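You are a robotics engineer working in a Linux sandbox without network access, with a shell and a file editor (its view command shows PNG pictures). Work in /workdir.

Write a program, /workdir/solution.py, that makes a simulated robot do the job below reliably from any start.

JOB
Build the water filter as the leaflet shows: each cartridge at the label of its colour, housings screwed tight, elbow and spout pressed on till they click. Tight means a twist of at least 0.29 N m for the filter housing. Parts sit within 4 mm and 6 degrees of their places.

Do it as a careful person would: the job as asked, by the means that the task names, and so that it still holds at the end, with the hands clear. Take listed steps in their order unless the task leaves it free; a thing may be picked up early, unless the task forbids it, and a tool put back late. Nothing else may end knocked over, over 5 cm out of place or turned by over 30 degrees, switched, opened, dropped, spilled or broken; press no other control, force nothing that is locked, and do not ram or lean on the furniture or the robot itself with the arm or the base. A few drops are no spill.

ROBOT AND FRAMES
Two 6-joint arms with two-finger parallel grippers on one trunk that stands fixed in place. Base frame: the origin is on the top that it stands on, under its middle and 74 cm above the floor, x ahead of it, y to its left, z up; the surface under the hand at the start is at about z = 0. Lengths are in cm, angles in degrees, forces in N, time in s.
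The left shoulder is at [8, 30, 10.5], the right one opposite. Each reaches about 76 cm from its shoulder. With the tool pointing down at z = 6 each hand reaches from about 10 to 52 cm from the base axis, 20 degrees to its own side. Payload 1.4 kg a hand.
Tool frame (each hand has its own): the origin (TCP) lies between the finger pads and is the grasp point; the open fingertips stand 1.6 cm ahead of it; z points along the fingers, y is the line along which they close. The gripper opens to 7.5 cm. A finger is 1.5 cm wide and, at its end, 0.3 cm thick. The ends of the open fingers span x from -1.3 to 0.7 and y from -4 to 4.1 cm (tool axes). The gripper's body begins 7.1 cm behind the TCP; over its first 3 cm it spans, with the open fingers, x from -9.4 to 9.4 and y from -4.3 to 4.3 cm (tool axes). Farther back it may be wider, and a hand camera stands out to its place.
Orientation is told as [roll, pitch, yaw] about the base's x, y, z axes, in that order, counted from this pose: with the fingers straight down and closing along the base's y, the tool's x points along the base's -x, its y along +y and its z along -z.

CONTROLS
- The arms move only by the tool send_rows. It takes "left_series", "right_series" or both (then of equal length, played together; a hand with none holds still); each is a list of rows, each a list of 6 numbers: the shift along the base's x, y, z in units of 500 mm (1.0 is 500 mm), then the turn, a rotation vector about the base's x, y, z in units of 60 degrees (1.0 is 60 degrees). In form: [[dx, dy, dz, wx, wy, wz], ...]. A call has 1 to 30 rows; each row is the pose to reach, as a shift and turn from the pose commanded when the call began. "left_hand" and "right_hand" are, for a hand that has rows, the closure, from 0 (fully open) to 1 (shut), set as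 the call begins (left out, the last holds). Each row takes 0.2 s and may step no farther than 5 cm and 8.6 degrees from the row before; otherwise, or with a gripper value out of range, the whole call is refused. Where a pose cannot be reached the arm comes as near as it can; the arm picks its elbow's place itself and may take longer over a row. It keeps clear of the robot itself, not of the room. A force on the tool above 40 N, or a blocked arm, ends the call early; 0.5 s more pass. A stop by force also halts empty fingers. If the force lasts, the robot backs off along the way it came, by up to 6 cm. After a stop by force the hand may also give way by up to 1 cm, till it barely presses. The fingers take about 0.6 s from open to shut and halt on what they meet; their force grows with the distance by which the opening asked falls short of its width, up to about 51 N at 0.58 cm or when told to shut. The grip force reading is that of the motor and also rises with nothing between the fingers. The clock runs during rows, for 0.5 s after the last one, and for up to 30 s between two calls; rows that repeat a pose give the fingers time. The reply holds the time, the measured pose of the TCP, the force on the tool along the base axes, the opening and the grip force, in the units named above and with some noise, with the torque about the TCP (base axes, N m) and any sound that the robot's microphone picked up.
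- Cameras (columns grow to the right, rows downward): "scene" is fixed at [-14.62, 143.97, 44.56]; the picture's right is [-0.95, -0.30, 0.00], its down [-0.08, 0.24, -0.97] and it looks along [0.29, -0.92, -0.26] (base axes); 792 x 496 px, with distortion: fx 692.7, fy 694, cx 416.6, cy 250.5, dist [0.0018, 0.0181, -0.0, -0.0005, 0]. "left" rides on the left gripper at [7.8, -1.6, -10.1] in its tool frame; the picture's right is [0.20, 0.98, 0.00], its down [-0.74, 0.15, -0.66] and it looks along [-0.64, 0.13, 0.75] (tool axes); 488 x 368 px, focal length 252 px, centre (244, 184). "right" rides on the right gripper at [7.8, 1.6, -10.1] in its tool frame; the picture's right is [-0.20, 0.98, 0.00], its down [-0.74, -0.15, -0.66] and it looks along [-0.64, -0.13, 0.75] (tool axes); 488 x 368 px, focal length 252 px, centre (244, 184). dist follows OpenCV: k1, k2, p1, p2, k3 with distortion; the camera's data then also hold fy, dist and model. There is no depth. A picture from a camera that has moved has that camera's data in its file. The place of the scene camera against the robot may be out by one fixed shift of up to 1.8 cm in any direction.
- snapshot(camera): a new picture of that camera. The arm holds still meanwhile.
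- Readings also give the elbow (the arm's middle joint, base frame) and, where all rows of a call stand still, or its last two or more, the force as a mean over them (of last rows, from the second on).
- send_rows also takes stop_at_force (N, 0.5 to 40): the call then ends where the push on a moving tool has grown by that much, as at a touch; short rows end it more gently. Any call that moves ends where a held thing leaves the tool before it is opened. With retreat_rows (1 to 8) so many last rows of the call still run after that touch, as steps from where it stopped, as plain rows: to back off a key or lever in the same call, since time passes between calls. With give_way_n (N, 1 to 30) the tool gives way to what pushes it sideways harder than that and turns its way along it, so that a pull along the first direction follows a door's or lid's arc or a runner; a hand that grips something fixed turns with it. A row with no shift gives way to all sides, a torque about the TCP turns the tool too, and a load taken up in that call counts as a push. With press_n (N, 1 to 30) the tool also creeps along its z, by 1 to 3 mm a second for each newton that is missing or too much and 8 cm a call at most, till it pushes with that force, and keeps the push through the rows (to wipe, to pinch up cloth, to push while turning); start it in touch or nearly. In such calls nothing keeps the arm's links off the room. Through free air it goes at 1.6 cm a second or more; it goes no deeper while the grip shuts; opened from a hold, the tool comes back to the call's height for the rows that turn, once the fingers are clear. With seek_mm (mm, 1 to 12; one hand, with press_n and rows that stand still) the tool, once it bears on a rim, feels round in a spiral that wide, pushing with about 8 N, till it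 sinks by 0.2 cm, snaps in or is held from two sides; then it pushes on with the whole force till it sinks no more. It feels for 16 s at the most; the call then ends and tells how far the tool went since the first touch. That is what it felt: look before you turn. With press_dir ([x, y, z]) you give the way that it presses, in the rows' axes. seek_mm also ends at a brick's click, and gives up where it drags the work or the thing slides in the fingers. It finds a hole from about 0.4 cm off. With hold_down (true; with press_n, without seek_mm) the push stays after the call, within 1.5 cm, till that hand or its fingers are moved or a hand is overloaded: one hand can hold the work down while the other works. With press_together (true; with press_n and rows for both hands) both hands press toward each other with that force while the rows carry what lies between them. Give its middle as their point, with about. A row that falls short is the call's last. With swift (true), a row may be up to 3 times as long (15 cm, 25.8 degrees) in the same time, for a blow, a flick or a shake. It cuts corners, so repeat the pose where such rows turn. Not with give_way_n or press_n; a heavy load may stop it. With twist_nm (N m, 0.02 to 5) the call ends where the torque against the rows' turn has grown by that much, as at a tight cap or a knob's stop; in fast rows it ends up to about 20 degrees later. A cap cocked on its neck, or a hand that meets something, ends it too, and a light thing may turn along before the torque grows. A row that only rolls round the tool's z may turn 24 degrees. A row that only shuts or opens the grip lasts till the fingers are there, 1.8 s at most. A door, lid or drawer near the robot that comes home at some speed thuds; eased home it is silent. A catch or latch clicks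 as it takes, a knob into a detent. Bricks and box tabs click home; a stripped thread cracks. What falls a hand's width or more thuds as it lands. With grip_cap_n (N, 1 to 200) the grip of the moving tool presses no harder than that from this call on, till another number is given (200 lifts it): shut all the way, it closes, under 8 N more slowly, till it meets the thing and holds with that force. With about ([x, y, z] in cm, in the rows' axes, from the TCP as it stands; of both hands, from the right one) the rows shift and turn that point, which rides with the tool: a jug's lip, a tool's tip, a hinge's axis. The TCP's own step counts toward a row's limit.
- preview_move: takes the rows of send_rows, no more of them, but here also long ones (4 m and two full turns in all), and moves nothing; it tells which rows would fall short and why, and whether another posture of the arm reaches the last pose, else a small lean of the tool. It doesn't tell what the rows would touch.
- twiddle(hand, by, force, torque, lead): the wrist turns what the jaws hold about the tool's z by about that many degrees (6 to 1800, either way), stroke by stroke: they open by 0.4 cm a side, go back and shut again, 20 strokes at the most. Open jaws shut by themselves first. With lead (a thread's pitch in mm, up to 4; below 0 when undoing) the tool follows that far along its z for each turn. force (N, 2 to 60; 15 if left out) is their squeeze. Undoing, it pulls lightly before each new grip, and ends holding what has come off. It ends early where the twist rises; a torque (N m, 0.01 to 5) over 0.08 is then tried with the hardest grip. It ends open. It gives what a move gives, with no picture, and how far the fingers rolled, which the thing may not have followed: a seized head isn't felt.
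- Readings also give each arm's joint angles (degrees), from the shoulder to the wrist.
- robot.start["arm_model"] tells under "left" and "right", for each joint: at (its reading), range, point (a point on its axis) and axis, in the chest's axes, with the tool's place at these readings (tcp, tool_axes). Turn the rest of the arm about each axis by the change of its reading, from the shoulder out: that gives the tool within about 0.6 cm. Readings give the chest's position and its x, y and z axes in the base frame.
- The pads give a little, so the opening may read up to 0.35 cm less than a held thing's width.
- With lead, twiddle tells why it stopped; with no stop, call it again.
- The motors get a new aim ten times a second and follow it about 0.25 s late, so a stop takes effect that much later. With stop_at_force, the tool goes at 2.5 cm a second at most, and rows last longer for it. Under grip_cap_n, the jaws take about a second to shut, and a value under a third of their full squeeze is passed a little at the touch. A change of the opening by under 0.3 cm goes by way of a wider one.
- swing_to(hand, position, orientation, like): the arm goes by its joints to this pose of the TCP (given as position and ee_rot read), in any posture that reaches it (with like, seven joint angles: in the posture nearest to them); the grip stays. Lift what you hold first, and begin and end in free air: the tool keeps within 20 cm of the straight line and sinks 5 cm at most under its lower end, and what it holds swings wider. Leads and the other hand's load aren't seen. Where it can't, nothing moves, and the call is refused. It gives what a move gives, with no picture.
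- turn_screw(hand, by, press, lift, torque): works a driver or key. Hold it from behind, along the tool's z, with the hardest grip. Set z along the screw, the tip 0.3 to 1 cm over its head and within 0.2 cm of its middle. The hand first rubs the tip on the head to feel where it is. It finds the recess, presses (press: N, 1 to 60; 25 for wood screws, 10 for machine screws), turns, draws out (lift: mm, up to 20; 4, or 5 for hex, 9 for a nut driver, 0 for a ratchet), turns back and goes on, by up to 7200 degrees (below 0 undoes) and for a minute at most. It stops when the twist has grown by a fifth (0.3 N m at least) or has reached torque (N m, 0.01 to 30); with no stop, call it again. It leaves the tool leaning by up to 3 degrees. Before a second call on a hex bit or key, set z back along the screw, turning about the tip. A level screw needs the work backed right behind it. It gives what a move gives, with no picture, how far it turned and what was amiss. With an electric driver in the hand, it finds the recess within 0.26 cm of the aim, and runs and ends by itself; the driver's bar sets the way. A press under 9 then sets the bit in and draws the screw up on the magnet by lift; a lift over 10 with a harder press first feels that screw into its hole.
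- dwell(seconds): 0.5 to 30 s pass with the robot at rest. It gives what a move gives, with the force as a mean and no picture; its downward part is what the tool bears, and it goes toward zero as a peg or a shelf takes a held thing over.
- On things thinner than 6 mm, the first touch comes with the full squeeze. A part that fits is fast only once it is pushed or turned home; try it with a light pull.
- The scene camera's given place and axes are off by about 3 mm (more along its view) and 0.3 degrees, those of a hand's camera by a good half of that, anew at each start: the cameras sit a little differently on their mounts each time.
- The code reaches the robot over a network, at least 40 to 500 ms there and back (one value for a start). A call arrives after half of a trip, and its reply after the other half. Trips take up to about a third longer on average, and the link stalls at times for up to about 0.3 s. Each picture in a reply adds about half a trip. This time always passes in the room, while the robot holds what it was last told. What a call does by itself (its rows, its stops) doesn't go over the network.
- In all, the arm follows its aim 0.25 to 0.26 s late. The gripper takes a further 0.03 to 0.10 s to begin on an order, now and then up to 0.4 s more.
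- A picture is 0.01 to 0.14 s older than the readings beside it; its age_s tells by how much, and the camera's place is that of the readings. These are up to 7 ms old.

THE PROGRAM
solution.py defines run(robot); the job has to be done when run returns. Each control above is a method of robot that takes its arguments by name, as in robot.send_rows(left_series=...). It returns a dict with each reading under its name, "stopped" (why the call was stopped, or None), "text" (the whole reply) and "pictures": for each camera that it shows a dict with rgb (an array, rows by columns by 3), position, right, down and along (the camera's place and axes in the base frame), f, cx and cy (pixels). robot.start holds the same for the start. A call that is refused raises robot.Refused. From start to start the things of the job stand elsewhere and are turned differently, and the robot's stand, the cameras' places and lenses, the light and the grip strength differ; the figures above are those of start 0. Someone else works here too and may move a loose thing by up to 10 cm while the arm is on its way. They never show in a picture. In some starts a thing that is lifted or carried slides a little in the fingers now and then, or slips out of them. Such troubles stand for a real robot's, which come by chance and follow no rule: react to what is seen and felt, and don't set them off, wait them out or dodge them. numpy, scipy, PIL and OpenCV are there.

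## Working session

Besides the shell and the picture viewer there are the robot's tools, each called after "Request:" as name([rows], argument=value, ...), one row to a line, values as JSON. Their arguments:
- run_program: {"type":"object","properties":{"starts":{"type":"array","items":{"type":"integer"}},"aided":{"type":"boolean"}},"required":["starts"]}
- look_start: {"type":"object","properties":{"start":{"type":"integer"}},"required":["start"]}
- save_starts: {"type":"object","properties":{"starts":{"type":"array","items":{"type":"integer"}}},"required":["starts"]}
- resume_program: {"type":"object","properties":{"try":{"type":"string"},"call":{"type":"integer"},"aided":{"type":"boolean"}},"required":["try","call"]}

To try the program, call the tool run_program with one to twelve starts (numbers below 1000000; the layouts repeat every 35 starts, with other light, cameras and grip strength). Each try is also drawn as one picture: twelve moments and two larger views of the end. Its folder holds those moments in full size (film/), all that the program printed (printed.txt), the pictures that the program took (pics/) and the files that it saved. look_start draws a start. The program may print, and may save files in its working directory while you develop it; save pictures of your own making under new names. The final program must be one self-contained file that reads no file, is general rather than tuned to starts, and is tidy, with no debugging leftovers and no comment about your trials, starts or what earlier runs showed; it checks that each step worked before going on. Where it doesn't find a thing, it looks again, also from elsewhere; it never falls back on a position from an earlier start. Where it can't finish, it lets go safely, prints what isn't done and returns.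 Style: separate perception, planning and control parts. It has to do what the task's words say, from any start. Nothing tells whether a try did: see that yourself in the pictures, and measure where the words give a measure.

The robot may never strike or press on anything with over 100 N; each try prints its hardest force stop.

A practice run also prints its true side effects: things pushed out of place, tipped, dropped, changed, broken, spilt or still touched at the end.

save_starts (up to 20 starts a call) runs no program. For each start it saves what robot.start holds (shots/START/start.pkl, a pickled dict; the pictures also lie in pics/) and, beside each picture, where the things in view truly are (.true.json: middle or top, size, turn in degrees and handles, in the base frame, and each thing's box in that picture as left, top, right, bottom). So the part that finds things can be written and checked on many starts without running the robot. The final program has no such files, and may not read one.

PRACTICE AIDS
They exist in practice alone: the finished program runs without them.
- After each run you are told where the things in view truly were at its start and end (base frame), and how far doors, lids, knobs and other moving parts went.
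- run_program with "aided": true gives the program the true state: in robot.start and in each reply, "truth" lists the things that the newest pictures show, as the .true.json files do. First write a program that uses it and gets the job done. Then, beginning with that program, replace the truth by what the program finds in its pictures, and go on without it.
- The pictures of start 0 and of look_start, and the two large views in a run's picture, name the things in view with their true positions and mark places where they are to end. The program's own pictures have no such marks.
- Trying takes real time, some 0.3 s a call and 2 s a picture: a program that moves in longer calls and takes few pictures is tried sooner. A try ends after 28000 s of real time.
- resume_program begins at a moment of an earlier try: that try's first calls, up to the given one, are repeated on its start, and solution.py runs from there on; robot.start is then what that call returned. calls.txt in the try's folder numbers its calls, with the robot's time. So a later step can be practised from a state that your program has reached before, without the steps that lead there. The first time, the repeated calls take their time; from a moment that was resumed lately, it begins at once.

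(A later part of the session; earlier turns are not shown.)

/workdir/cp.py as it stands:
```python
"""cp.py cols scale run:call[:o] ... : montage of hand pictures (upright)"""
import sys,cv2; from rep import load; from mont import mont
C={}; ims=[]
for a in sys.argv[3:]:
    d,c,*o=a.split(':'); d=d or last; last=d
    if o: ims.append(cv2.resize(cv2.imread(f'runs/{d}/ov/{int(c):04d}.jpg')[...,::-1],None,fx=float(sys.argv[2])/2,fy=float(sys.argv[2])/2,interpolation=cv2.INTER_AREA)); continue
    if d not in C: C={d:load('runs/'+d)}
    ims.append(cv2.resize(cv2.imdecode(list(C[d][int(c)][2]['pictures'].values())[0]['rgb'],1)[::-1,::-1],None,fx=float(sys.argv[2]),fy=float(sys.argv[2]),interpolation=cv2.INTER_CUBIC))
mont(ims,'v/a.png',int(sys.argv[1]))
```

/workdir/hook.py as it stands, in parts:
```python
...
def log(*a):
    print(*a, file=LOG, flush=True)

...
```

Request:
run_program(starts=[0,1,8,10,11,13,14,15,16,21,23,28], aided=true)

```text
start 0: the program ran to its end; ended at 505 s after 340 calls; force stops 0; side effects: none; picture: runs/016_start0/film.png
truly, at the start (base frame, cm): filter manifold middle [33.5, 16.0, 4.1], turned -90.0 degrees; housing seal middle [25.5, 39.5, 1.7], turned -90.0 degrees; cartridge washer middle [45.0, 23.5, 1.6], turned -90.0 degrees; cream filter cartridge middle [32.8, 55.4, 4.7], turned 103.0 degrees; centring cap middle [12.3, 20.2, 0.9], turned 179.0 degrees; housing seal middle [35.0, 39.5, 1.7], turned -90.0 degrees; cartridge washer middle [45.0, 16.0, 1.6], turned -90.0 degrees; black filter cartridge middle [41.7, 63.4, 1.9], turned 0.0 degrees; centring cap middle [29.3, -21.7, 1.6], turned 90.0 degrees; housing seal middle [44.5, 39.5, 1.7], turned -90.0 degrees; cartridge washer middle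 [45.0, 8.5, 1.6], turned -90.0 degrees; orange filter cartridge middle [25.7, 56.6, 4.7], turned -173.0 degrees; centring cap middle [49.6, -9.5, 1.6], turned 101.0 degrees; filter housing middle [17.3, -8.6, 6.1], turned -75.0 degrees; filter housing middle [30.6, -7.7, 6.4], turned 26.0 degrees; filter housing middle [46.7, -18.2, 6.4], turned -147.0 degrees
truly, at the end (base frame, cm): filter manifold middle [33.5, 16.0, 4.1], turned -90.0 degrees; housing seal middle [33.5, 24.4, 4.2], turned -128.0 degrees; cream filter cartridge middle [33.5, 24.4, 10.2], turned 48.0 degrees; centring cap middle [12.3, 20.2, 0.9], turned 179.0 degrees; housing seal middle [33.5, 16.0, 4.2], turned -138.0 degrees; black filter cartridge middle [33.4, 16.0, 10.2], turned 76.0 degrees; centring cap middle [29.3, -21.7, 1.6], turned 90.0 degrees; housing seal middle [33.6, 7.6, 4.2], turned -86.0 degrees; cartridge washer middle [33.6, 7.6, 5.9], turned -116.0 degrees; orange filter cartridge middle [33.4, 7.6, 10.2], turned 94.0 degrees; centring cap middle [49.6, -9.5, 1.6], turned 101.0 degrees; filter housing middle [17.3, -8.6, 6.1], turned -75.0 degrees; filter housing middle [30.6, -7.7, 6.4], turned 26.0 degrees; filter housing middle [46.7, -18.2, 6.4], turned -147.0 degrees; inlet elbow middle [43.0, 33.4, 2.4], turned -17.0 degrees; swan-neck spout middle [45.0, 1.5, 7.1], turned -90.0 degrees

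start 1: the program ran to its end; ended at 1654 s after 1018 calls; force stops 0; side effects: purifier elbow is still touched; picture: runs/016_start1/film.png
truly, at the start (base frame, cm): filter manifold middle [33.5, 6.0, 4.1], turned -90.0 degrees; housing seal middle [25.5, 29.5, 1.7], turned -90.0 degrees; cartridge washer middle [45.0, 13.5, 1.6], turned -90.0 degrees; cream filter cartridge middle [29.1, 38.6, 4.7], turned -76.0 degrees; centring cap middle [15.2, -9.8, 0.9], turned 147.0 degrees; housing seal middle [35.0, 29.5, 1.7], turned -90.0 degrees; cartridge washer middle [45.0, 6.0, 1.6], turned -90.0 degrees; black filter cartridge middle [40.9, 39.8, 4.7], turned 28.0 degrees; centring cap middle [16.2, -1.4, 0.9], turned 55.0 degrees; housing seal middle [44.5, 29.5, 1.7], turned -90.0 degrees; cartridge washer middle [45.0, -1.5, 1.6], turned -90.0 degrees; orange filter cartridge middle [22.4, 36.6, 4.7], turned -161.0 degrees; centring cap middle [59.3, -19.9, 0.9], turned 168.0 degrees; filter housing middle [35.3, -21.7, 6.4], turned -106.0 degrees; filter housing middle [37.4, -31.2, 6.5], turned -33.0 degrees; filter housing middle [43.5, -16.7, 6.4], turned -103.0 degrees
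truly, at the end (base frame, cm): filter manifold middle [33.6, 5.8, 4.1], turned -90.0 degrees; housing seal middle [33.6, -2.6, 4.1], turned 141.0 degrees; cream filter cartridge middle [33.6, 14.2, 10.1], turned -129.0 degrees; centring cap middle [33.6, 14.2, 14.3], turned -167.0 degrees; housing seal middle [33.6, 5.8, 4.1], turned -128.0 degrees; black filter cartridge middle [33.6, 5.8, 10.2], turned -39.0 degrees; centring cap middle [33.6, 5.9, 14.4], turned 89.0 degrees; housing seal middle [33.6, 14.2, 4.1], turned -114.0 degrees; orange filter cartridge middle [33.6, -2.6, 10.2], turned 101.0 degrees; centring cap middle [33.6, -2.6, 14.4], turned 147.0 degrees; filter housing middle [33.6, 14.2, 10.1], turned -72.0 degrees; filter housing middle [33.6, 5.8, 10.1], turned 14.0 degrees; filter housing middle [33.6, -2.6, 10.1], turned -79.0 degrees; inlet elbow middle [33.7, 20.3, 7.6], turned -84.0 degrees; swan-neck spout middle [48.1, -7.2, 7.1], turned 85.0 degrees; grey drying board middle [35.6, 5.9, 0.7], turned -90.0 degrees

start 8: the program ran to its end; ended at 1861 s after 1183 calls; force stops 0; side effects: purifier elbow is still touched; purifier base is still touched; picture: runs/016_start8/film.png
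truly, at the start (base frame, cm): filter manifold middle [33.5, 16.0, 4.1], turned -90.0 degrees; housing seal middle [25.5, 39.5, 1.7], turned -90.0 degrees; cartridge washer middle [45.0, 23.5, 1.6], turned -90.0 degrees; cream filter cartridge middle [41.0, 48.3, 4.7], turned -46.0 degrees; centring cap middle [22.7, 11.5, 1.6], turned -44.0 degrees; housing seal middle [35.0, 39.5, 1.7], turned -90.0 degrees; cartridge washer middle [45.0, 16.0, 1.6], turned -90.0 degrees; black filter cartridge middle [55.8, 41.1, 4.0], turned 74.0 degrees; centring cap middle [6.9, -9.8, 0.9], turned 121.0 degrees; housing seal middle [44.5, 39.5, 1.7], turned -90.0 degrees; cartridge washer middle [45.0, 8.5, 1.6], turned -90.0 degrees; orange filter cartridge middle [28.3, 63.5, 4.0], turned 87.0 degrees; centring cap middle [50.1, -20.7, 1.6], turned 170.0 degrees; filter housing middle [21.1, -7.3, 6.4], turned 107.0 degrees; filter housing middle [33.9, -20.0, 6.4], turned 70.0 degrees; filter housing middle [49.8, -12.9, 6.4], turned -124.0 degrees
truly, at the end (base frame, cm): filter manifold middle [33.5, 16.0, 4.1], turned -90.0 degrees; housing seal middle [33.5, 24.3, 4.1], turned -130.0 degrees; cream filter cartridge middle [33.5, 24.3, 10.1], turned -95.0 degrees; centring cap middle [33.4, 24.3, 14.3], turned -6.0 degrees; housing seal middle [33.5, 15.9, 4.1], turned -105.0 degrees; black filter cartridge middle [33.4, 16.0, 10.2], turned 72.0 degrees; centring cap middle [33.4, 15.9, 14.4], turned -153.0 degrees; housing seal middle [33.4, 7.6, 4.1], turned -143.0 degrees; orange filter cartridge middle [33.4, 7.6, 10.2], turned -8.0 degrees; centring cap middle [33.4, 7.5, 14.4], turned 141.0 degrees; filter housing middle [33.5, 24.4, 10.1], turned 151.0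 degrees; filter housing middle [33.5, 16.0, 10.1], turned 122.0 degrees; filter housing middle [33.5, 7.6, 10.1], turned -98.0 degrees; inlet elbow middle [32.5, 29.6, 5.8], turned -91.0 degrees; swan-neck spout middle [44.7, -3.7, 7.1], turned 71.0 degrees; grey drying board middle [35.5, 16.0, 0.7], turned -90.0 degrees

start 10: the program ran to its end; ended at 1488 s after 787 calls; force stops 0; side effects: none; picture: runs/016_start10/film.png
truly, at the start (base frame, cm): filter manifold middle [15.6, 12.4, 3.8], turned -178.0 degrees; housing seal middle [25.5, 29.5, 1.7], turned -90.0 degrees; cartridge washer middle [45.0, 13.5, 1.6], turned -90.0 degrees; cream filter cartridge middle [34.1, 53.4, 1.9], turned -174.0 degrees; centring cap middle [40.0, 5.3, 1.6], turned 1.0 degrees; housing seal middle [35.0, 29.5, 1.7], turned -90.0 degrees; cartridge washer middle [45.0, 6.0, 1.6], turned -90.0 degrees; black filter cartridge middle [49.3, 52.6, 1.9], turned 174.0 degrees; centring cap middle [42.5, -33.3, 1.6], turned 6.0 degrees; housing seal middle [44.5, 29.5, 1.7], turned -90.0 degrees; cartridge washer middle [45.0, -1.5, 1.6], turned -90.0 degrees; orange filter cartridge middle [29.2, 41.2, 4.7], turned -90.0 degrees; centring cap middle [9.5, -12.2, 0.9], turned 166.0 degrees; filter housing middle [27.1, -28.5, 6.4], turned -162.0 degrees; filter housing middle [35.4, -20.1, 6.4], turned 71.0 degrees; filter housing middle [44.8, -20.3, 6.4], turned -93.0 degrees
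truly, at the end (base frame, cm): filter manifold middle [15.7, 13.5, 3.8], turned 168.0 degrees; housing seal middle [23.9, 11.8, 4.0], turned -138.0 degrees; cream filter cartridge middle [23.8, 11.8, 10.0], turned -50.0 degrees; centring cap middle [15.4, 13.6, 14.0], turned -43.0 degrees; black filter cartridge middle [15.5, 13.6, 9.8], turned 122.0 degrees; centring cap middle [7.2, 15.4, 13.8], turned 61.0 degrees; housing seal middle [15.7, 13.5, 3.8], turned -167.0 degrees; orange filter cartridge middle [7.3, 15.3, 9.6], turned 139.0 degrees; centring cap middle [23.7, 11.8, 14.2], turned -157.0 degrees; filter housing middle [7.4, 15.3, 9.6], turned -74.0 degrees; filter housing middle [23.8, 11.8, 10.0], turned 97.0 degrees; filter housing middle [15.6, 13.5, 9.8], turned -48.0 degrees; inlet elbow middle [49.6, 21.7, 2.1], turned -112.0 degrees; swan-neck spout middle [38.4, -8.4, 7.1], turned -165.0 degrees; grey drying board middle [35.5, 6.0, 0.7], turned -90.0 degrees

start 11: the program ran to its end; ended at 1459 s after 994 calls; force stops 0; side effects: purifier elbow is still touched; picture: runs/016_start11/film.png
truly, at the start (base frame, cm): filter manifold middle [33.5, -4.0, 4.1], turned -90.0 degrees; housing seal middle [25.5, 19.5, 1.7], turned -90.0 degrees; cream filter cartridge middle [45.3, 43.3, 1.9], turned -172.0 degrees; centring cap middle [27.4, -26.3, 1.6], turned -38.0 degrees; housing seal middle [35.0, 19.5, 1.7], turned -90.0 degrees; cartridge washer middle [45.0, -4.0, 1.6], turned -90.0 degrees; black filter cartridge middle [54.3, 40.1, 4.0], turned -64.0 degrees; centring cap middle [16.5, -16.0, 0.9], turned -49.0 degrees; housing seal middle [44.5, 19.5, 1.7], turned -90.0 degrees; cartridge washer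 middle [45.0, -11.5, 1.6], turned -90.0 degrees; orange filter cartridge middle [26.3, 33.7, 4.7], turned 138.0 degrees; centring cap middle [52.6, -30.5, 1.3], turned -109.0 degrees; filter housing middle [24.7, -43.1, 6.4], turned 91.0 degrees; filter housing middle [38.1, -32.6, 6.4], turned 115.0 degrees; filter housing middle [49.0, -42.4, 6.4], turned -25.0 degrees; inlet elbow middle [45.5, 12.5, 2.4], turned 105.0 degrees
truly, at the end (base frame, cm): filter manifold middle [33.5, -4.4, 4.1], turned -90.0 degrees; housing seal middle [33.5, -4.3, 4.1], turned -123.0 degrees; cream filter cartridge middle [33.5, 4.0, 10.1], turned -49.0 degrees; centring cap middle [33.5, 4.0, 14.3], turned 23.0 degrees; housing seal middle [33.6, 4.0, 4.1], turned -109.0 degrees; black filter cartridge middle [33.5, -4.4, 10.2], turned -122.0 degrees; centring cap middle [33.5, -4.4, 14.4], turned -27.0 degrees; housing seal middle [33.5, -12.8, 4.1], turned -128.0 degrees; orange filter cartridge middle [33.5, -12.8, 10.2], turned 51.0 degrees; centring cap middle [33.5, -12.7, 14.4], turned -60.0 degrees; filter housing middle [33.5, -12.8, 10.1], turned 154.0 degrees; filter housing middle [33.5, 4.0, 10.1], turned 159.0 degrees; filter housing middle [33.5, -4.4, 10.1], turned 18.0 degrees; inlet elbow middle [33.6, 10.5, 6.1], turned -89.0 degrees; swan-neck spout middle [46.8, -19.7, 7.1], turned 85.0 degrees; grey drying board middle [35.6, -4.3, 0.7], turned -90.0 degrees

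start 13: the program ran to its end; ended at 1917 s after 1164 calls; force stops 0; side effects: purifier elbow is still touched; picture: runs/016_start13/film.png
truly, at the start (base frame, cm): filter manifold middle [16.0, 6.9, 4.1], turned -96.0 degrees; housing seal middle [20.5, 29.5, 1.7], turned -90.0 degrees; cartridge washer middle [40.0, 13.5, 1.6], turned -90.0 degrees; cream filter cartridge middle [37.2, 45.1, 4.7], turned 90.0 degrees; centring cap middle [20.1, -19.6, 1.6], turned -78.0 degrees; housing seal middle [30.0, 29.5, 1.7], turned -90.0 degrees; cartridge washer middle [40.0, 6.0, 1.6], turned -90.0 degrees; black filter cartridge middle [43.7, 40.4, 4.7], turned -25.0 degrees; centring cap middle [39.4, -18.7, 1.6], turned 120.0 degrees; housing seal middle [39.5, 29.5, 1.7], turned -90.0 degrees; cartridge washer middle [40.0, -1.5, 1.6], turned -90.0 degrees; centring cap middle [33.7, -33.3, 1.6], turned -105.0 degrees; filter housing middle [25.3, -33.0, 6.4], turned 47.0 degrees; filter housing middle [30.0, -24.0, 6.4], turned -90.0 degrees; filter housing middle [33.4, -7.1, 6.4], turned -168.0 degrees; inlet elbow middle [42.3, 22.7, 2.4], turned 92.0 degrees
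truly, at the end (base frame, cm): filter manifold middle [15.7, 6.8, 4.0], turned -96.0 degrees; housing seal middle [14.8, -1.6, 3.9], turned 167.0 degrees; cream filter cartridge middle [16.0, 15.2, 10.1], turned 28.0 degrees; centring cap middle [15.7, 15.2, 14.2], turned -73.0 degrees; housing seal middle [15.7, 6.8, 4.0], turned -100.0 degrees; black filter cartridge middle [15.1, 6.8, 10.0], turned -99.0 degrees; centring cap middle [14.7, 6.8, 14.2], turned -151.0 degrees; housing seal middle [16.5, 15.2, 4.1], turned -114.0 degrees; orange filter cartridge middle [14.2, -1.5, 9.9], turned 62.0 degrees; centring cap middle [13.8, -1.5, 14.1], turned -79.0 degrees; filter housing middle [14.2, -1.5, 9.9], turned 148.0 degrees; filter housing middle [15.1, 6.8, 10.0], turned -41.0 degrees; filter housing middle [16.0, 15.2, 10.0], turned -180.0 degrees; inlet elbow middle [17.6, 21.2, 9.9], turned -87.0 degrees; swan-neck spout middle [45.1, 0.0, 7.1], turned 172.0 degrees; grey drying board middle [30.5, 6.0, 0.7], turned -90.0 degrees

start 14: the program ran to its end; ended at 363 s after 261 calls; force stops 0; side effects: none; picture: runs/016_start14/film.png
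truly, at the start (base frame, cm): filter manifold middle [33.5, 6.0, 4.1], turned -90.0 degrees; housing seal middle [25.5, 29.5, 1.7], turned -90.0 degrees; cartridge washer middle [45.0, 13.5, 1.6], turned -90.0 degrees; cream filter cartridge middle [25.2, 41.3, 4.7], turned -118.0 degrees; centring cap middle [40.1, -31.4, 1.6], turned 129.0 degrees; housing seal middle [35.0, 29.5, 1.7], turned -90.0 degrees; cartridge washer middle [45.0, 6.0, 1.6], turned -90.0 degrees; black filter cartridge middle [50.0, 52.5, 1.9], turned -6.0 degrees; centring cap middle [14.0, -7.1, 0.9], turned 67.0 degrees; housing seal middle [44.5, 29.5, 1.7], turned -90.0 degrees; cartridge washer middle [45.0, -1.5, 1.6], turned -90.0 degrees; orange filter cartridge middle [13.1, 23.4, 4.0], turned -160.0 degrees; centring cap middle [24.6, -1.3, 1.6], turned 93.0 degrees; filter housing middle [23.5, -21.0, 6.4], turned 127.0 degrees; filter housing middle [33.8, -19.4, 6.4], turned 88.0 degrees; filter housing middle [46.4, -17.2, 6.4], turned 51.0 degrees
truly, at the end (base frame, cm): filter manifold middle [33.5, 6.0, 4.1], turned -90.0 degrees; housing seal middle [33.5, 14.3, 4.2], turned -115.0 degrees; cream filter cartridge middle [33.4, 14.4, 10.2], turned 177.0 degrees; centring cap middle [40.1, -31.4, 1.6], turned 129.0 degrees; housing seal middle [33.5, 6.0, 4.2], turned -133.0 degrees; cartridge washer middle [33.5, 6.0, 5.9], turned -103.0 degrees; black filter cartridge middle [50.0, 52.5, 1.9], turned -6.0 degrees; centring cap middle [14.0, -7.1, 0.9], turned 67.0 degrees; housing seal middle [33.4, -2.4, 4.2], turned 133.0 degrees; cartridge washer middle [33.5, -2.4, 5.9], turned -42.0 degrees; orange filter cartridge middle [13.0, 23.8, 4.0], turned -161.0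 degrees; centring cap middle [24.6, -1.3, 1.6], turned 93.0 degrees; filter housing middle [23.5, -21.0, 6.4], turned 127.0 degrees; filter housing middle [33.8, -19.4, 6.4], turned 88.0 degrees; filter housing middle [46.4, -17.2, 6.4], turned 51.0 degrees; inlet elbow middle [48.7, 21.1, 2.4], turned -108.0 degrees

start 15: the program ran to its end; ended at 1809 s after 1117 calls; force stops 0; side effects: purifier elbow is still touched; purifier elbow does not stay where it was left; picture: runs/016_start15/film.png
truly, at the start (base frame, cm): filter manifold middle [28.5, 16.0, 4.1], turned -90.0 degrees; housing seal middle [20.5, 39.5, 1.7], turned -90.0 degrees; cartridge washer middle [40.0, 23.5, 1.6], turned -90.0 degrees; cream filter cartridge middle [24.5, 53.2, 4.7], turned 91.0 degrees; centring cap middle [15.3, 1.1, 1.6], turned 44.0 degrees; housing seal middle [30.0, 39.5, 1.7], turned -90.0 degrees; cartridge washer middle [40.0, 16.0, 1.6], turned -90.0 degrees; black filter cartridge middle [46.2, 62.3, 1.9], turned 161.0 degrees; centring cap middle [46.3, -17.3, 1.6], turned 114.0 degrees; housing seal middle [39.5, 39.5, 1.7], turned -90.0 degrees; cartridge washer middle [40.0, 8.5, 1.6], turned -90.0 degrees; orange filter cartridge middle [27.5, 64.7, 4.0], turned 107.0 degrees; centring cap middle [19.1, 11.4, 1.6], turned 13.0 degrees; filter housing middle [11.9, -11.6, 6.1], turned 128.0 degrees; filter housing middle [28.6, -21.8, 6.4], turned 92.0 degrees; filter housing middle [30.4, -13.3, 6.4], turned -67.0 degrees
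truly, at the end (base frame, cm): filter manifold middle [28.5, 15.9, 4.1], turned -90.0 degrees; housing seal middle [28.5, 24.3, 4.1], turned -135.0 degrees; cream filter cartridge middle [28.5, 24.3, 10.1], turned 18.0 degrees; centring cap middle [28.5, 24.3, 14.3], turned 101.0 degrees; housing seal middle [28.5, 7.5, 4.1], turned 147.0 degrees; black filter cartridge middle [28.5, 15.9, 10.2], turned -66.0 degrees; centring cap middle [28.5, 7.5, 14.4], turned 148.0 degrees; housing seal middle [28.6, 15.8, 4.1], turned -142.0 degrees; orange filter cartridge middle [28.5, 7.5, 10.2], turned 5.0 degrees; centring cap middle [28.5, 15.8, 14.4], turned 13.0 degrees; filter housing middle [28.5, 15.9, 10.1], turned 168.0 degrees; filter housing middle [28.5, 7.5, 10.1], turned 111.0 degrees; filter housing middle [28.5, 24.3, 10.1], turned -29.0 degrees; inlet elbow middle [28.2, 29.7, 6.2], turned -89.0 degrees; swan-neck spout middle [40.0, 1.5, 7.1], turned -90.0 degrees; grey drying board middle [30.5, 15.9, 0.7], turned -90.0 degrees

start 16: the program ran to its end; ended at 794 s after 411 calls; force stops 0; side effects: none; picture: runs/016_start16/film.png
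truly, at the start (base frame, cm): filter manifold middle [28.5, 6.0, 4.1], turned -90.0 degrees; housing seal middle [20.5, 29.5, 1.7], turned -90.0 degrees; cartridge washer middle [40.0, 13.5, 1.6], turned -90.0 degrees; cream filter cartridge middle [26.1, 38.1, 4.7], turned -31.0 degrees; centring cap middle [12.5, 3.9, 0.9], turned 142.0 degrees; housing seal middle [30.0, 29.5, 1.7], turned -90.0 degrees; cartridge washer middle [40.0, 6.0, 1.6], turned -90.0 degrees; black filter cartridge middle [41.5, 37.3, 4.7], turned -118.0 degrees; centring cap middle [17.7, 14.8, 1.6], turned -25.0 degrees; housing seal middle [39.5, 29.5, 1.7], turned -90.0 degrees; cartridge washer middle [40.0, -1.5, 1.6], turned -90.0 degrees; orange filter cartridge middle [13.2, 35.9, 4.4], turned -83.0 degrees; centring cap middle [40.9, -25.1, 1.6], turned 174.0 degrees; filter housing middle [11.4, -18.3, 5.7], turned -21.0 degrees; filter housing middle [30.1, -16.8, 6.4], turned 91.0 degrees; filter housing middle [32.2, -33.3, 6.4], turned -67.0 degrees
truly, at the end (base frame, cm): filter manifold middle [28.5, 6.0, 4.1], turned -90.0 degrees; housing seal middle [28.5, 6.0, 4.2], turned -179.0 degrees; centring cap middle [12.5, 3.9, 0.9], turned 142.0 degrees; housing seal middle [28.5, 14.4, 4.2], turned -115.0 degrees; black filter cartridge middle [28.5, 6.1, 10.2], turned -180.0 degrees; housing seal middle [28.5, -2.4, 4.2], turned -180.0 degrees; cartridge washer middle [28.5, -2.4, 5.9], turned -56.0 degrees; orange filter cartridge middle [13.2, 35.9, 4.4], turned -83.0 degrees; centring cap middle [40.9, -25.1, 1.6], turned 174.0 degrees; filter housing middle [11.4, -18.3, 5.7], turned -21.0 degrees; filter housing middle [30.1, -16.8, 6.4], turned 91.0 degrees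; filter housing middle [32.2, -33.3, 6.4], turned -67.0 degrees; inlet elbow middle [40.5, 21.1, 2.4], turned -90.0 degrees; swan-neck spout middle [40.0, -8.5, 7.1], turned -90.0 degrees; grey drying board middle [30.5, 6.0, 0.7], turned -90.0 degrees

start 21: the program ran to its end; ended at 1668 s after 1099 calls; force stops 0; side effects: purifier elbow is still touched; picture: runs/016_start21/film.png
truly, at the start (base frame, cm): filter manifold middle [28.5, 11.0, 4.1], turned -90.0 degrees; housing seal middle [20.5, 34.5, 1.7], turned -90.0 degrees; cartridge washer middle [40.0, 18.5, 1.6], turned -90.0 degrees; cream filter cartridge middle [36.6, 58.7, 1.9], turned 0.0 degrees; centring cap middle [16.4, 7.1, 1.6], turned 86.0 degrees; housing seal middle [30.0, 34.5, 1.7], turned -90.0 degrees; cartridge washer middle [40.0, 11.0, 1.6], turned -90.0 degrees; black filter cartridge middle [52.0, 39.1, 1.9], turned 95.0 degrees; centring cap middle [43.0, -28.1, 1.6], turned 20.0 degrees; housing seal middle [39.5, 34.5, 1.7], turned -90.0 degrees; cartridge washer middle [40.0, 3.5, 1.6], turned -90.0 degrees; orange filter cartridge middle [28.5, 57.4, 1.9], turned -2.0 degrees; centring cap middle [18.8, -2.5, 1.6], turned 60.0 degrees; filter housing middle [13.2, -21.3, 6.2], turned -82.0 degrees; filter housing middle [23.4, -22.0, 6.4], turned -65.0 degrees; filter housing middle [41.8, -17.6, 6.4], turned -55.0 degrees
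truly, at the end (base frame, cm): filter manifold middle [28.6, 10.8, 4.1], turned -90.0 degrees; housing seal middle [28.5, 2.4, 4.1], turned -148.0 degrees; cream filter cartridge middle [28.5, 19.3, 10.1], turned -57.0 degrees; centring cap middle [28.5, 19.2, 14.3], turned 127.0 degrees; housing seal middle [28.6, 19.3, 4.1], turned -118.0 degrees; centring cap middle [28.6, 2.5, 14.4], turned 81.0 degrees; orange filter cartridge middle [28.5, 2.5, 10.2], turned 38.0 degrees; filter housing middle [28.6, 10.8, 10.1], turned -56.0 degrees; filter housing middle [28.5, 2.4, 10.1], turned -71.0 degrees; filter housing middle [28.6, 19.2, 10.1], turned -44.0 degrees; inlet elbow middle [29.4, 25.4, 9.7], turned -77.0 degrees; swan-neck spout middle [40.0, -3.5, 7.1], turned -90.0 degrees; grey drying board middle [30.5, 10.9, 0.7], turned -90.0 degrees; water filter leaflet middle [58.3, 9.1, 13.3], turned -89.0 degrees

start 23: the program ran to its end; ended at 1750 s after 1097 calls; force stops 0; side effects: purifier elbow is still touched; picture: runs/016_start23/film.png
truly, at the start (base frame, cm): filter manifold middle [33.5, 16.0, 4.1], turned -90.0 degrees; housing seal middle [25.5, 39.5, 1.7], turned -90.0 degrees; cartridge washer middle [45.0, 23.5, 1.6], turned -90.0 degrees; cream filter cartridge middle [36.4, 54.4, 4.7], turned -179.0 degrees; centring cap middle [29.8, -18.7, 1.6], turned 138.0 degrees; housing seal middle [35.0, 39.5, 1.7], turned -90.0 degrees; cartridge washer middle [45.0, 16.0, 1.6], turned -90.0 degrees; black filter cartridge middle [48.0, 52.2, 4.7], turned 164.0 degrees; centring cap middle [22.9, 14.0, 1.6], turned 81.0 degrees; housing seal middle [44.5, 39.5, 1.7], turned -90.0 degrees; cartridge washer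 middle [45.0, 8.5, 1.6], turned -90.0 degrees; orange filter cartridge middle [28.2, 48.9, 4.7], turned 164.0 degrees; centring cap middle [56.9, -9.6, 0.9], turned -157.0 degrees; filter housing middle [22.5, -21.6, 6.4], turned -89.0 degrees; filter housing middle [34.4, -6.1, 6.4], turned 93.0 degrees; filter housing middle [42.8, -15.1, 6.4], turned -40.0 degrees
truly, at the end (base frame, cm): filter manifold middle [33.5, 15.9, 4.1], turned -90.0 degrees; housing seal middle [33.5, 7.6, 4.1], turned -109.0 degrees; cream filter cartridge middle [33.5, 24.3, 10.1], turned 131.0 degrees; centring cap middle [33.4, 7.5, 14.4], turned 161.0 degrees; housing seal middle [33.5, 15.9, 4.1], turned -133.0 degrees; black filter cartridge middle [33.5, 16.0, 10.2], turned 120.0 degrees; centring cap middle [33.5, 24.3, 14.3], turned 110.0 degrees; housing seal middle [33.5, 24.4, 4.1], turned -115.0 degrees; orange filter cartridge middle [33.5, 7.6, 10.2], turned 86.0 degrees; centring cap middle [33.5, 16.0, 14.4], turned -165.0 degrees; filter housing middle [33.5, 15.9, 10.1], turned -6.0 degrees; filter housing middle [33.5, 7.5, 10.1], turned 95.0 degrees; filter housing middle [33.5, 24.3, 10.1], turned -9.0 degrees; inlet elbow middle [34.3, 29.9, 6.0], turned -82.0 degrees; swan-neck spout middle [46.0, 0.7, 7.1], turned 44.0 degrees; grey drying board middle [35.5, 16.0, 0.7], turned -90.0 degrees

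start 28: the program ran to its end; ended at 1122 s after 665 calls; force stops 0; side effects: none; picture: runs/016_start28/film.png
truly, at the start (base frame, cm): filter manifold middle [33.5, 16.0, 4.1], turned -90.0 degrees; housing seal middle [25.5, 39.5, 1.7], turned -90.0 degrees; cartridge washer middle [45.0, 23.5, 1.6], turned -90.0 degrees; cream filter cartridge middle [31.5, 52.1, 4.7], turned -156.0 degrees; centring cap middle [21.0, -2.7, 1.6], turned -152.0 degrees; housing seal middle [35.0, 39.5, 1.7], turned -90.0 degrees; cartridge washer middle [45.0, 16.0, 1.6], turned -90.0 degrees; black filter cartridge middle [44.2, 55.3, 4.7], turned -148.0 degrees; centring cap middle [18.8, 11.1, 1.4], turned 50.0 degrees; housing seal middle [44.5, 39.5, 1.7], turned -90.0 degrees; cartridge washer middle [45.0, 8.5, 1.6], turned -90.0 degrees; orange filter cartridge middle [11.8, 40.3, 4.0], turned -31.0 degrees; centring cap middle [61.8, -8.8, 0.9], turned -45.0 degrees; filter housing middle [25.3, -11.7, 6.4], turned 32.0 degrees; filter housing middle [43.7, -12.7, 6.4], turned -83.0 degrees; filter housing middle [48.6, -21.7, 6.4], turned -110.0 degrees
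truly, at the end (base frame, cm): filter manifold middle [33.5, 16.0, 4.1], turned -90.0 degrees; housing seal middle [33.5, 16.0, 4.1], turned -135.0 degrees; cream filter cartridge middle [33.5, 24.4, 10.1], turned 149.0 degrees; centring cap middle [33.4, 16.0, 14.4], turned -111.0 degrees; housing seal middle [33.5, 24.4, 4.1], turned -118.0 degrees; black filter cartridge middle [33.5, 16.1, 10.2], turned 152.0 degrees; centring cap middle [33.4, 24.4, 14.3], turned 47.0 degrees; housing seal middle [33.5, 7.7, 4.1], turned 164.0 degrees; orange filter cartridge middle [33.4, 7.6, 10.2], turned 179.0 degrees; centring cap middle [33.4, 7.6, 14.4], turned 8.0 degrees; filter housing middle [33.5, 24.4, 10.1], turned 81.0 degrees; filter housing middle [33.5, 16.0, 10.1], turned -36.0 degrees; filter housing middle [33.5, 7.6, 10.1], turned -87.0 degrees; inlet elbow middle [33.5, 30.9, 5.9], turned -88.0 degrees; swan-neck spout middle [31.4, 1.7, 10.6], turned -90.0 degrees; grey drying board middle [35.5, 16.0, 0.7], turned -90.0 degrees
```

```bash
cd /workdir; cat > summ <<'EOF'
#!/bin/bash
for d in runs/$1_start*; do echo "== $d $(grep -c snap $d/log.txt) pics; $(tail -1 $d/log.txt) $(grep 'mem' $d/log.txt | tail -1) | misses: $(grep 'SLIDE.*False' $d/log.txt | awk '{print $2}' | sort | uniq -c | tr -s ' \n' ' ')"; grep -n "PRINT\|WALL\|Error" $d/log.txt | cut -c1-150 | sed 's/PRINT //; s/Trying again: //' | awk -F: '{k=$0; sub(/^[0-9]+:/,"",k); if(k==p){printf ",%s",$1} else {printf "%s   %s @%s",(p?"\n":""),k,$1}; p=k} END{print ""}'; done
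EOF
chmod +x summ; ./summ 016
```

```text
== runs/016_start0 111 pics; END cpu 43    mem 347 MB wall 12 | misses: 
   the left arm has met something. @474,477,488,491,503,516,533,536,541,544
   Giving up the left arm has met something @545
   While getting clear: the left arm has met something. @547
   Not done: cap at station 1, cap at station 2, cap at station 3, housing at station 1, housing at station 2, housing at station 3, elbow at I @548
== runs/016_start1 213 pics; END cpu 59    mem 256 MB wall 37 | misses:  1 cap 55 elbow 
   WALL LIMIT @1610
== runs/016_start10 225 pics; END cpu 82    mem 244 MB wall 44 | misses:  1 washer 
   the washer doesn't sit right. @310
   a pose is out of reach. @1048
   the elbow isn't where it was. @1069
   no way is found to mount the elbow. @1097,1120,1142,1163,1184,1208,1229
   Giving up no way is found to mount the elbow @1230
   Not done: elbow at IN, spout at OUT. @1232
== runs/016_start11 226 pics; END cpu 53    mem 245 MB wall 35 | misses:  52 elbow 1 seal 
   WALL LIMIT @1561
== runs/016_start13 216 pics; END cpu 53    mem 259 MB wall 43 | misses:  1 cap 65 elbow 
   the elbow doesn't go on. @1699
   a move was refused: row 1 steps farther than a row can; nothing moved. @1702,1705,1708,1711,1714,1717,1720,1723,1726
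   Giving up a move was refused: row 1 steps farther than a row can; nothing moved @1727
   While getting clear: a move was refused: row 1 steps farther than a row can; nothing moved. @1730,1733
   While getting clear: the left arm has met something. @1735
   Not done: elbow at IN, spout at OUT. @1736
== runs/016_start14 78 pics; END cpu 30    mem 260 MB wall 9 | misses: 
   the right arm has met something. @373,380,383,388,391,396,399,404,407,412
   Giving up the right arm has met something @413
   While getting clear: the right arm has met something. @416,418
   Not done: black cartridge at station 2, orange cartridge at station 3, cap at station 1, cap at station 2, cap at station 3, housing at stat @419
== runs/016_start15 247 pics; END cpu 65    mem 263 MB wall 62 | misses:  74 elbow 
   the elbow doesn't go on. @1597
   WALL LIMIT @1801
== runs/016_start16 161 pics; END cpu 57    mem 241 MB wall 15 | misses: 
   no way is found to mount the orange cartridge. @391,412,433,455,476,497,519,540,561,582
   Giving up no way is found to mount the orange cartridge @583
   Not done: orange cartridge at station 3, cap at station 1, cap at station 2, cap at station 3, housing at station 1, housing at station 2, h @585
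== runs/016_start21 219 pics; END cpu 64    mem 259 MB wall 39 | misses:  41 elbow 1 housing 
   the left arm was stopped in row 17 (left hand): the held thing left the tool; the commanded pose is now the measured one. @103
   WALL LIMIT @1669
== runs/016_start23 206 pics; END cpu 58    mem 261 MB wall 38 | misses:  37 elbow 
   the cap isn't where it was. @525
   WALL LIMIT @1659
== runs/016_start28 172 pics; END cpu 54    mem 265 MB wall 39 | misses: 
   the elbow isn't where it was. @964
   The filter is built. @1143
== runs/016_start8 264 pics; END cpu 67    mem 262 MB wall 64 | misses:  10 cap 80 elbow 2 seal 
   the elbow doesn't go on. @1689
   WALL LIMIT @1920
```

```bash
cd /workdir && n=$(grep -n "ADVANCE elbow" runs/016_start11/log.txt | head -1 | cut -d: -f1); grep -n "MOVE elbow" runs/016_start*/log.txt | cut -c1-160; cat ll; m=$(grep -n "SLIDE elbow" runs/016_start11/log.txt | head -1 | cut -d: -f1); ./ll 016_start11 $((m-32)) $((m+22))
```

```text
runs/016_start1/log.txt:953:MOVE elbow left tilt 15 cost 1.1 [48.66 22.29  2.42] -> [36.  34.   0.7] None
runs/016_start1/log.txt:978:MOVE elbow left tilt -10 cost 1.8 [36.15 33.99  2.6 ] -> [33.52 20.29  4.26] IN
runs/016_start10/log.txt:1003:MOVE elbow left tilt -10 cost 4.1 [49.87 21.11  2.41] -> [29.82 10.44  4.29] IN
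runs/016_start10/log.txt:1065:MOVE elbow left tilt -10 cost 3.0 [49.57 20.95  2.41] -> [29.76 10.47  4.25] IN
runs/016_start11/log.txt:978:MOVE elbow left tilt 15 cost 1.5 [45.46 13.17  2.41] -> [16.  2.  0.] None
runs/016_start11/log.txt:1004:MOVE elbow left tilt -20 cost 2.7 [15.76  2.06  1.85] -> [33.58 10.34  4.27] IN
runs/016_start13/log.txt:890:MOVE elbow left tilt -10 cost 2.8 [42.23 23.18  2.42] -> [17.37 21.04  4.38] IN
runs/016_start15/log.txt:942:MOVE elbow left tilt -0 cost 1.4 [37.41 29.39  2.42] -> [32.  44.   0.7] None
runs/016_start15/log.txt:967:MOVE elbow left tilt -10 cost 2.0 [31.95 44.01  2.31] -> [28.5  30.22  4.14] IN
runs/016_start15/log.txt:1609:MOVE elbow left tilt -10 cost 2.0 [31.32 44.93  2.4 ] -> [28.53 30.26  4.22] IN
runs/016_start21/log.txt:1035:MOVE elbow left tilt -0 cost 4.1 [39.63 23.27  2.41] -> [34.  38.   0.7] None
runs/016_start21/log.txt:1059:MOVE elbow left tilt -10 cost 1.8 [34.1  37.88  2.43] -> [28.78 25.34  4.23] IN
runs/016_start23/log.txt:1012:MOVE elbow left tilt -10 cost 2.1 [45.7  30.43  2.41] -> [33.69 30.22  4.19] IN
runs/016_start28/log.txt:957:MOVE elbow left tilt 15 cost 1.1 [49.81 30.89  2.42] -> [32.  44.   0.7] None
runs/016_start28/log.txt:975:MOVE elbow left tilt 15 cost 1.0 [47.42 35.66  2.41] -> [32.  44.   0.7] None
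runs/016_start28/log.txt:999:MOVE elbow left tilt -10 cost 1.7 [32.11 44.08  2.53] -> [33.63 30.28  4.25] IN
runs/016_start8/log.txt:1042:MOVE elbow left tilt -0 cost 1.3 [42.98 28.28  2.4 ] -> [32.  44.   0.7] None
runs/016_start8/log.txt:1067:MOVE elbow left tilt -10 cost 2.0 [32.02 43.96  2.41] -> [33.64 30.24  4.22] IN
runs/016_start8/log.txt:1701:MOVE elbow left tilt -10 cost 2.1 [31.5  44.85  2.78] -> [33.61 30.28  4.26] IN
#!/bin/bash
# ll run a b : compact log by line numbers
sed -n "$2,$3p" runs/$1/log.txt | grep -v 'sup 0.00 n 0' | sed "s/send //; s/'//g; s/  */ /g; s/\(hand: 0\...\)[0-9]*/\1/; s/, /,/g; s/the commanded pose is now the measured one/CM/; s/ at \[[^]]*\]//; s/{stop_at_force: \([0-9]*\)}/S\1/; s/ tyaw [-0-9.]*//; s/ snap .*/s/" | ( [ -z "$T" ] && sed 's/ T \[[^]]*\]//' || cat ) | tr '\n' '~' | sed 's/s~ fit/s fit/g' | tr '~' '\n' | cut -c1-${W:-170}
 fit manifold sup 0.93 n 103 moved [-0.04 -0.1 0.06] turn 0.2 tilt 0.2 err [-0.03 -0. 0.06] ttilt 0 [0.7,7.5]
#637 t1039 l n5 [33.56,10.54,10.42] F [1.0,0.8,1.9] w 1.77 51.4 
#638s fit elbow sup 0.65 n 22 moved [-0. 0.02 0.02] turn 1.0 tilt 1.1 err [ 0.14 -0.01 0.2 ] ttilt 3 [7.7,11.3]
 fit manifold sup 0.97 n 31 moved [-0.06 -0.14 0.02] turn 0.1 tilt 0.2 err [-0.05 -0.05 0.03] ttilt 0 [0.7,7.5]
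#639 t1040 l n4 [33.52,10.46,9.53] F [0.7,0.5,0.7] w 1.77 52.4 
#640 t1042 l n3 [33.45,10.41,9.12] F [2.2,0.2,0.1] w 1.77 51.7 
#641s fit elbow sup 0.67 n 18 moved [0.14 0.45 0.74] turn 15.8 tilt 16.0 err [0.19 0.05 1.03] ttilt 4 [6.3,10.0]
 fit manifold sup 0.97 n 16 moved [-0.06 -0.12 0.03] turn 0.1 tilt 0.2 err [-0.06 -0.03 0.04] ttilt 0 [0.7,7.5]
 fit housing sup 0.25 n 5 moved [-0.01 -0.05 -0. ] turn 0.1 tilt 0.3 err [-0.01 -0.11 0.05] ttilt 0 [4.4,15.8]
#642 t1044 l n9 [33.28,10.63,8.48] F [-0.7,1.4,5.3] w 1.77 52.4 
#643 t1046 l n3 [33.31,10.54,8.48] F [0.4,3.4,7.2] w 1.77 51.9 
#644 t1047 l n3 [33.34,10.45,8.51] F [0.1,6.6,9.4] w 1.77 51.8 
#645 t1048 l n3 [33.37,10.34,8.49] F [-1.0,6.8,10.6] w 1.77 52.0 
#646s fit elbow sup 0.71 n 21 moved [-0.15 -0.4 0.05] turn 5.1 tilt 3.8 err [0.1 0.02 1.02] ttilt 14 [5.4,9.7]
 fit manifold sup 0.91 n 59 moved [-0.16 -0.11 -0. ] turn 0.3 tilt 0.1 err [-0.16 -0.02 -0. ] ttilt 0 [0.7,7.5]
 rel before [0.46 0. 2.65] [0. 0.]
#647 t1050 l n5 S15 [33.45,10.23,8.43] F [-2.3,8.3,11.5] w 1.77 51.8 
#648 t1051 l n4 S15 [33.54,9.9,8.4] F [-2.1,6.2,15.7] w 1.77 51.9 
#649 t1052 l n3 [33.59,9.65,8.6] F [-1.5,2.8,1.3] w 1.77 51.8 
#650s fit elbow sup 0.69 n 20 moved [-0.01 0. 0.02] turn 0.6 tilt 4.5 err [0.11 0.06 1.05] ttilt 14 [5.4,9.7]
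 SLIDE elbow False [1.14 0.27 2.8 ]
 rel before [1.14 0.27 2.8 ] [-0.11 -0.12]
#651 t1054 l n4 [33.67,9.79,8.49] F [-1.0,0.1,2.6] w 1.77 52.3 
#652 t1055 l n4 [33.65,10.0,8.41] F [1.5,-0.9,5.4] w 1.77 51.9 
#653 t1057 l n4 S15 [33.61,10.07,8.35] F [0.0,-0.1,9.4] w 1.77 51.8 
#654 t1058 l n4 S15 [33.58,9.91,8.35] F [0.4,0.5,12.7] w 1.77 52.1 
#655 t1060 l n3 [33.6,9.99,8.49] F [1.1,-0.4,1.6] w 1.77 51.5 
#656s fit elbow sup 0.69 n 21 moved [-0.01 -0. 0.02] turn 0.3 tilt 4.9 err [0.11 0.21 0.96] ttilt 15 [5.4,9.7]
 SLIDE elbow False [0.82 0.27 2.71]
 rel before [0.82 0.27 2.71] [0.11 0.12]
#657 t1062 l n5 [33.56,9.99,8.42] F [-1.0,-0.6,5.6] w 1.77 52.2 
#658 t1063 l n4 [33.54,10.01,8.4] F [-1.5,0.0,5.9] w 1.77 52.2 
#659 t1064 l n4 S15 [33.47,10.0,8.33] F [-2.3,0.1,10.9] w 1.77 52.1 
#660 t1066 l n4 S15 [33.46,9.89,8.3] F [-3.1,1.7,11.6] w 1.77 52.0 
#661 t1067 l n3 [33.46,10.02,8.47] F [0.9,-1.1,2.3] w 1.77 51.8 
#662s fit elbow sup 0.70 n 20 moved [0. 0. 0.01] turn 0.2 tilt 4.5 err [0.08 0.24 0.95] ttilt 14 [5.4,9.7]
 SLIDE elbow False [0.78 0.11 2.7 ]
 rel before [0.78 0.11 2.7 ] [-0.16 0.04]
#663 t1069 l n4 [33.3,10.19,8.37] F [-0.2,0.6,5.0] w 1.77 51.8 
#664 t1070 l n4 [33.31,10.24,8.38] F [-0.6,-1.1,6.8] w 1.77 52.1 
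#665 t1072 l n4 S15 [33.29,10.13,8.35] F [0.6,0.4,11.7] w 1.77 52.3 
```

```bash
cd /workdir && for s in 1 8 13 15 21 23 28; do echo "== $s"; m=$(grep -n "SLIDE elbow" runs/016_start$s/log.txt | head -1 | cut -d: -f1); ./ll 016_start$s $((m-45)) $((m+1)) | grep "fit elbow\|SLIDE" | tail -7; done; python cp.py 3 0.55 016_start11:638:o :641:o :641 :636 :646 :650
```

```text
== 1
#613s fit elbow sup 0.59 n 13 moved [-0.08 0.01 -0. ] turn 2.9 tilt 1.3
#615s fit elbow sup 0.66 n 10 moved [ 0.03 -0.02 -0. ] turn 0.9 tilt 0.6
#617s fit elbow sup 0.67 n 12 moved [-0.13 1.47 -0.62] turn 24.3 tilt 24.0
#622s fit elbow sup 0.52 n 18 moved [-0.02 -0.05 0.02] turn 1.1 tilt 1.4
 SLIDE elbow False [0.32 0.09 2.26]
== 8
#659s fit elbow sup 0.67 n 26 moved [-0.04 0.06 0.03] turn 2.6 tilt 0.2
#662s fit elbow sup 0.54 n 21 moved [0. 0.04 0.03] turn 3.2 tilt 13.3
#664s fit elbow sup 0.57 n 15 moved [-0.01 0.11 0.03] turn 0.7 tilt 0.7
#666s fit elbow sup 0.72 n 20 moved [-0.02 1.67 -0.76] turn 23.2 tilt 23.4
#668s fit elbow sup 0.65 n 21 moved [-0.15 -0.2 0.04] turn 5.0 tilt 1.3
#673s fit elbow sup 0.68 n 23 moved [ 0.01 -0. 0.03] turn 0.7 tilt 2.0
 SLIDE elbow False [0.16 0.11 2.07]
== 13
#582s fit elbow sup 0.62 n 14 moved [-0.03 -0.01 0. ] turn 0.7 tilt 4.4
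#584s fit elbow sup 0.60 n 14 moved [ 0.15 1.85 -1.21] turn 24.1 tilt 25.1
#587s fit elbow sup 0.67 n 24 moved [-0.1 -0.04 -0.01] turn 4.5 tilt 4.9
#598s fit elbow sup 0.63 n 22 moved [-0.02 -0.02 0.01] turn 1.6 tilt 5.1
 SLIDE elbow False [0.51 0.35 1.52]
== 15
#601s fit elbow sup 0.59 n 22 moved [ 0. -0. 0.06] turn 0.5 tilt 29.9
#603s fit elbow sup 0.62 n 14 moved [-0.03 0.07 0. ] turn 1.0 tilt 0.3
#605s fit elbow sup 0.71 n 15 moved [-0.06 1.47 -0.78] turn 20.0 tilt 19.7
#607s fit elbow sup 0.60 n 20 moved [-0.08 -0.15 0.04] turn 3.9 tilt 1.0
#612s fit elbow sup 0.64 n 20 moved [-0.01 0.03 0.02] turn 1.3 tilt 1.3
 SLIDE elbow False [0.35 0.1 2.27]
== 21
#661s fit elbow sup 0.56 n 22 moved [-0.01 -0.03 0.05] turn 1.4 tilt 1.7 err [ 0.19 -0.11 0.16] ttilt 1 [3.0,6.4]
#663s fit elbow sup 0.54 n 20 moved [-0. -0.01 0.03] turn 0.2 tilt 14.7 err [ 0.17 -0.12 0.21] ttilt 13 [10.1,14.3]
#665s fit elbow sup 0.47 n 11 moved [-0.09 0.26 0.02] turn 3.5 tilt 0.3 err [0.19 0.15 0.22] ttilt 1 [7.7,11.2]
#667s fit elbow sup 0.59 n 13 moved [-0.12 1.49 -0.78] turn 19.6 tilt 19.4 err [ 0.15 0.8 -0.56] ttilt 1 [6.5,10.0]
#669s fit elbow sup 0.47 n 15 moved [-0.03 -0.15 0.01] turn 1.6 tilt 0.4 err [ 0.03 0.55 -0.7 ] ttilt 18 [6.5,10.8]
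#674s fit elbow sup 0.49 n 16 moved [-0.06 -0.21 0.02] turn 2.4 tilt 2.8 err [ 0.03 0.48 -0.73] ttilt 20 [6.7,11.1]
 SLIDE elbow False [0.28 0.12 2.21]
== 23
#636s fit elbow sup 0.49 n 17 moved [-0.12 -0.16 0.01] turn 3.8 tilt 0.7
#638s fit elbow sup 0.59 n 22 moved [-0.1 1. -0.87] turn 19.5 tilt 19.9
#649s fit elbow sup 0.59 n 22 moved [-0.07 -0.11 -0.02] turn 3.1 tilt 7.8
 SLIDE elbow False [ 1.11 -0.88 2.22]
== 28
#625s fit elbow sup 0.59 n 19 moved [-0.01 0.09 0.05] turn 1.2 tilt 0.7
#627s fit elbow sup 0.52 n 11 moved [-0.03 0.04 0. ] turn 0.7 tilt 0.2
#629s fit elbow sup 0.58 n 12 moved [0.01 0.3 0.02] turn 2.1 tilt 1.7
 SLIDE elbow True [-0.26 0.01 0.3 ]
```

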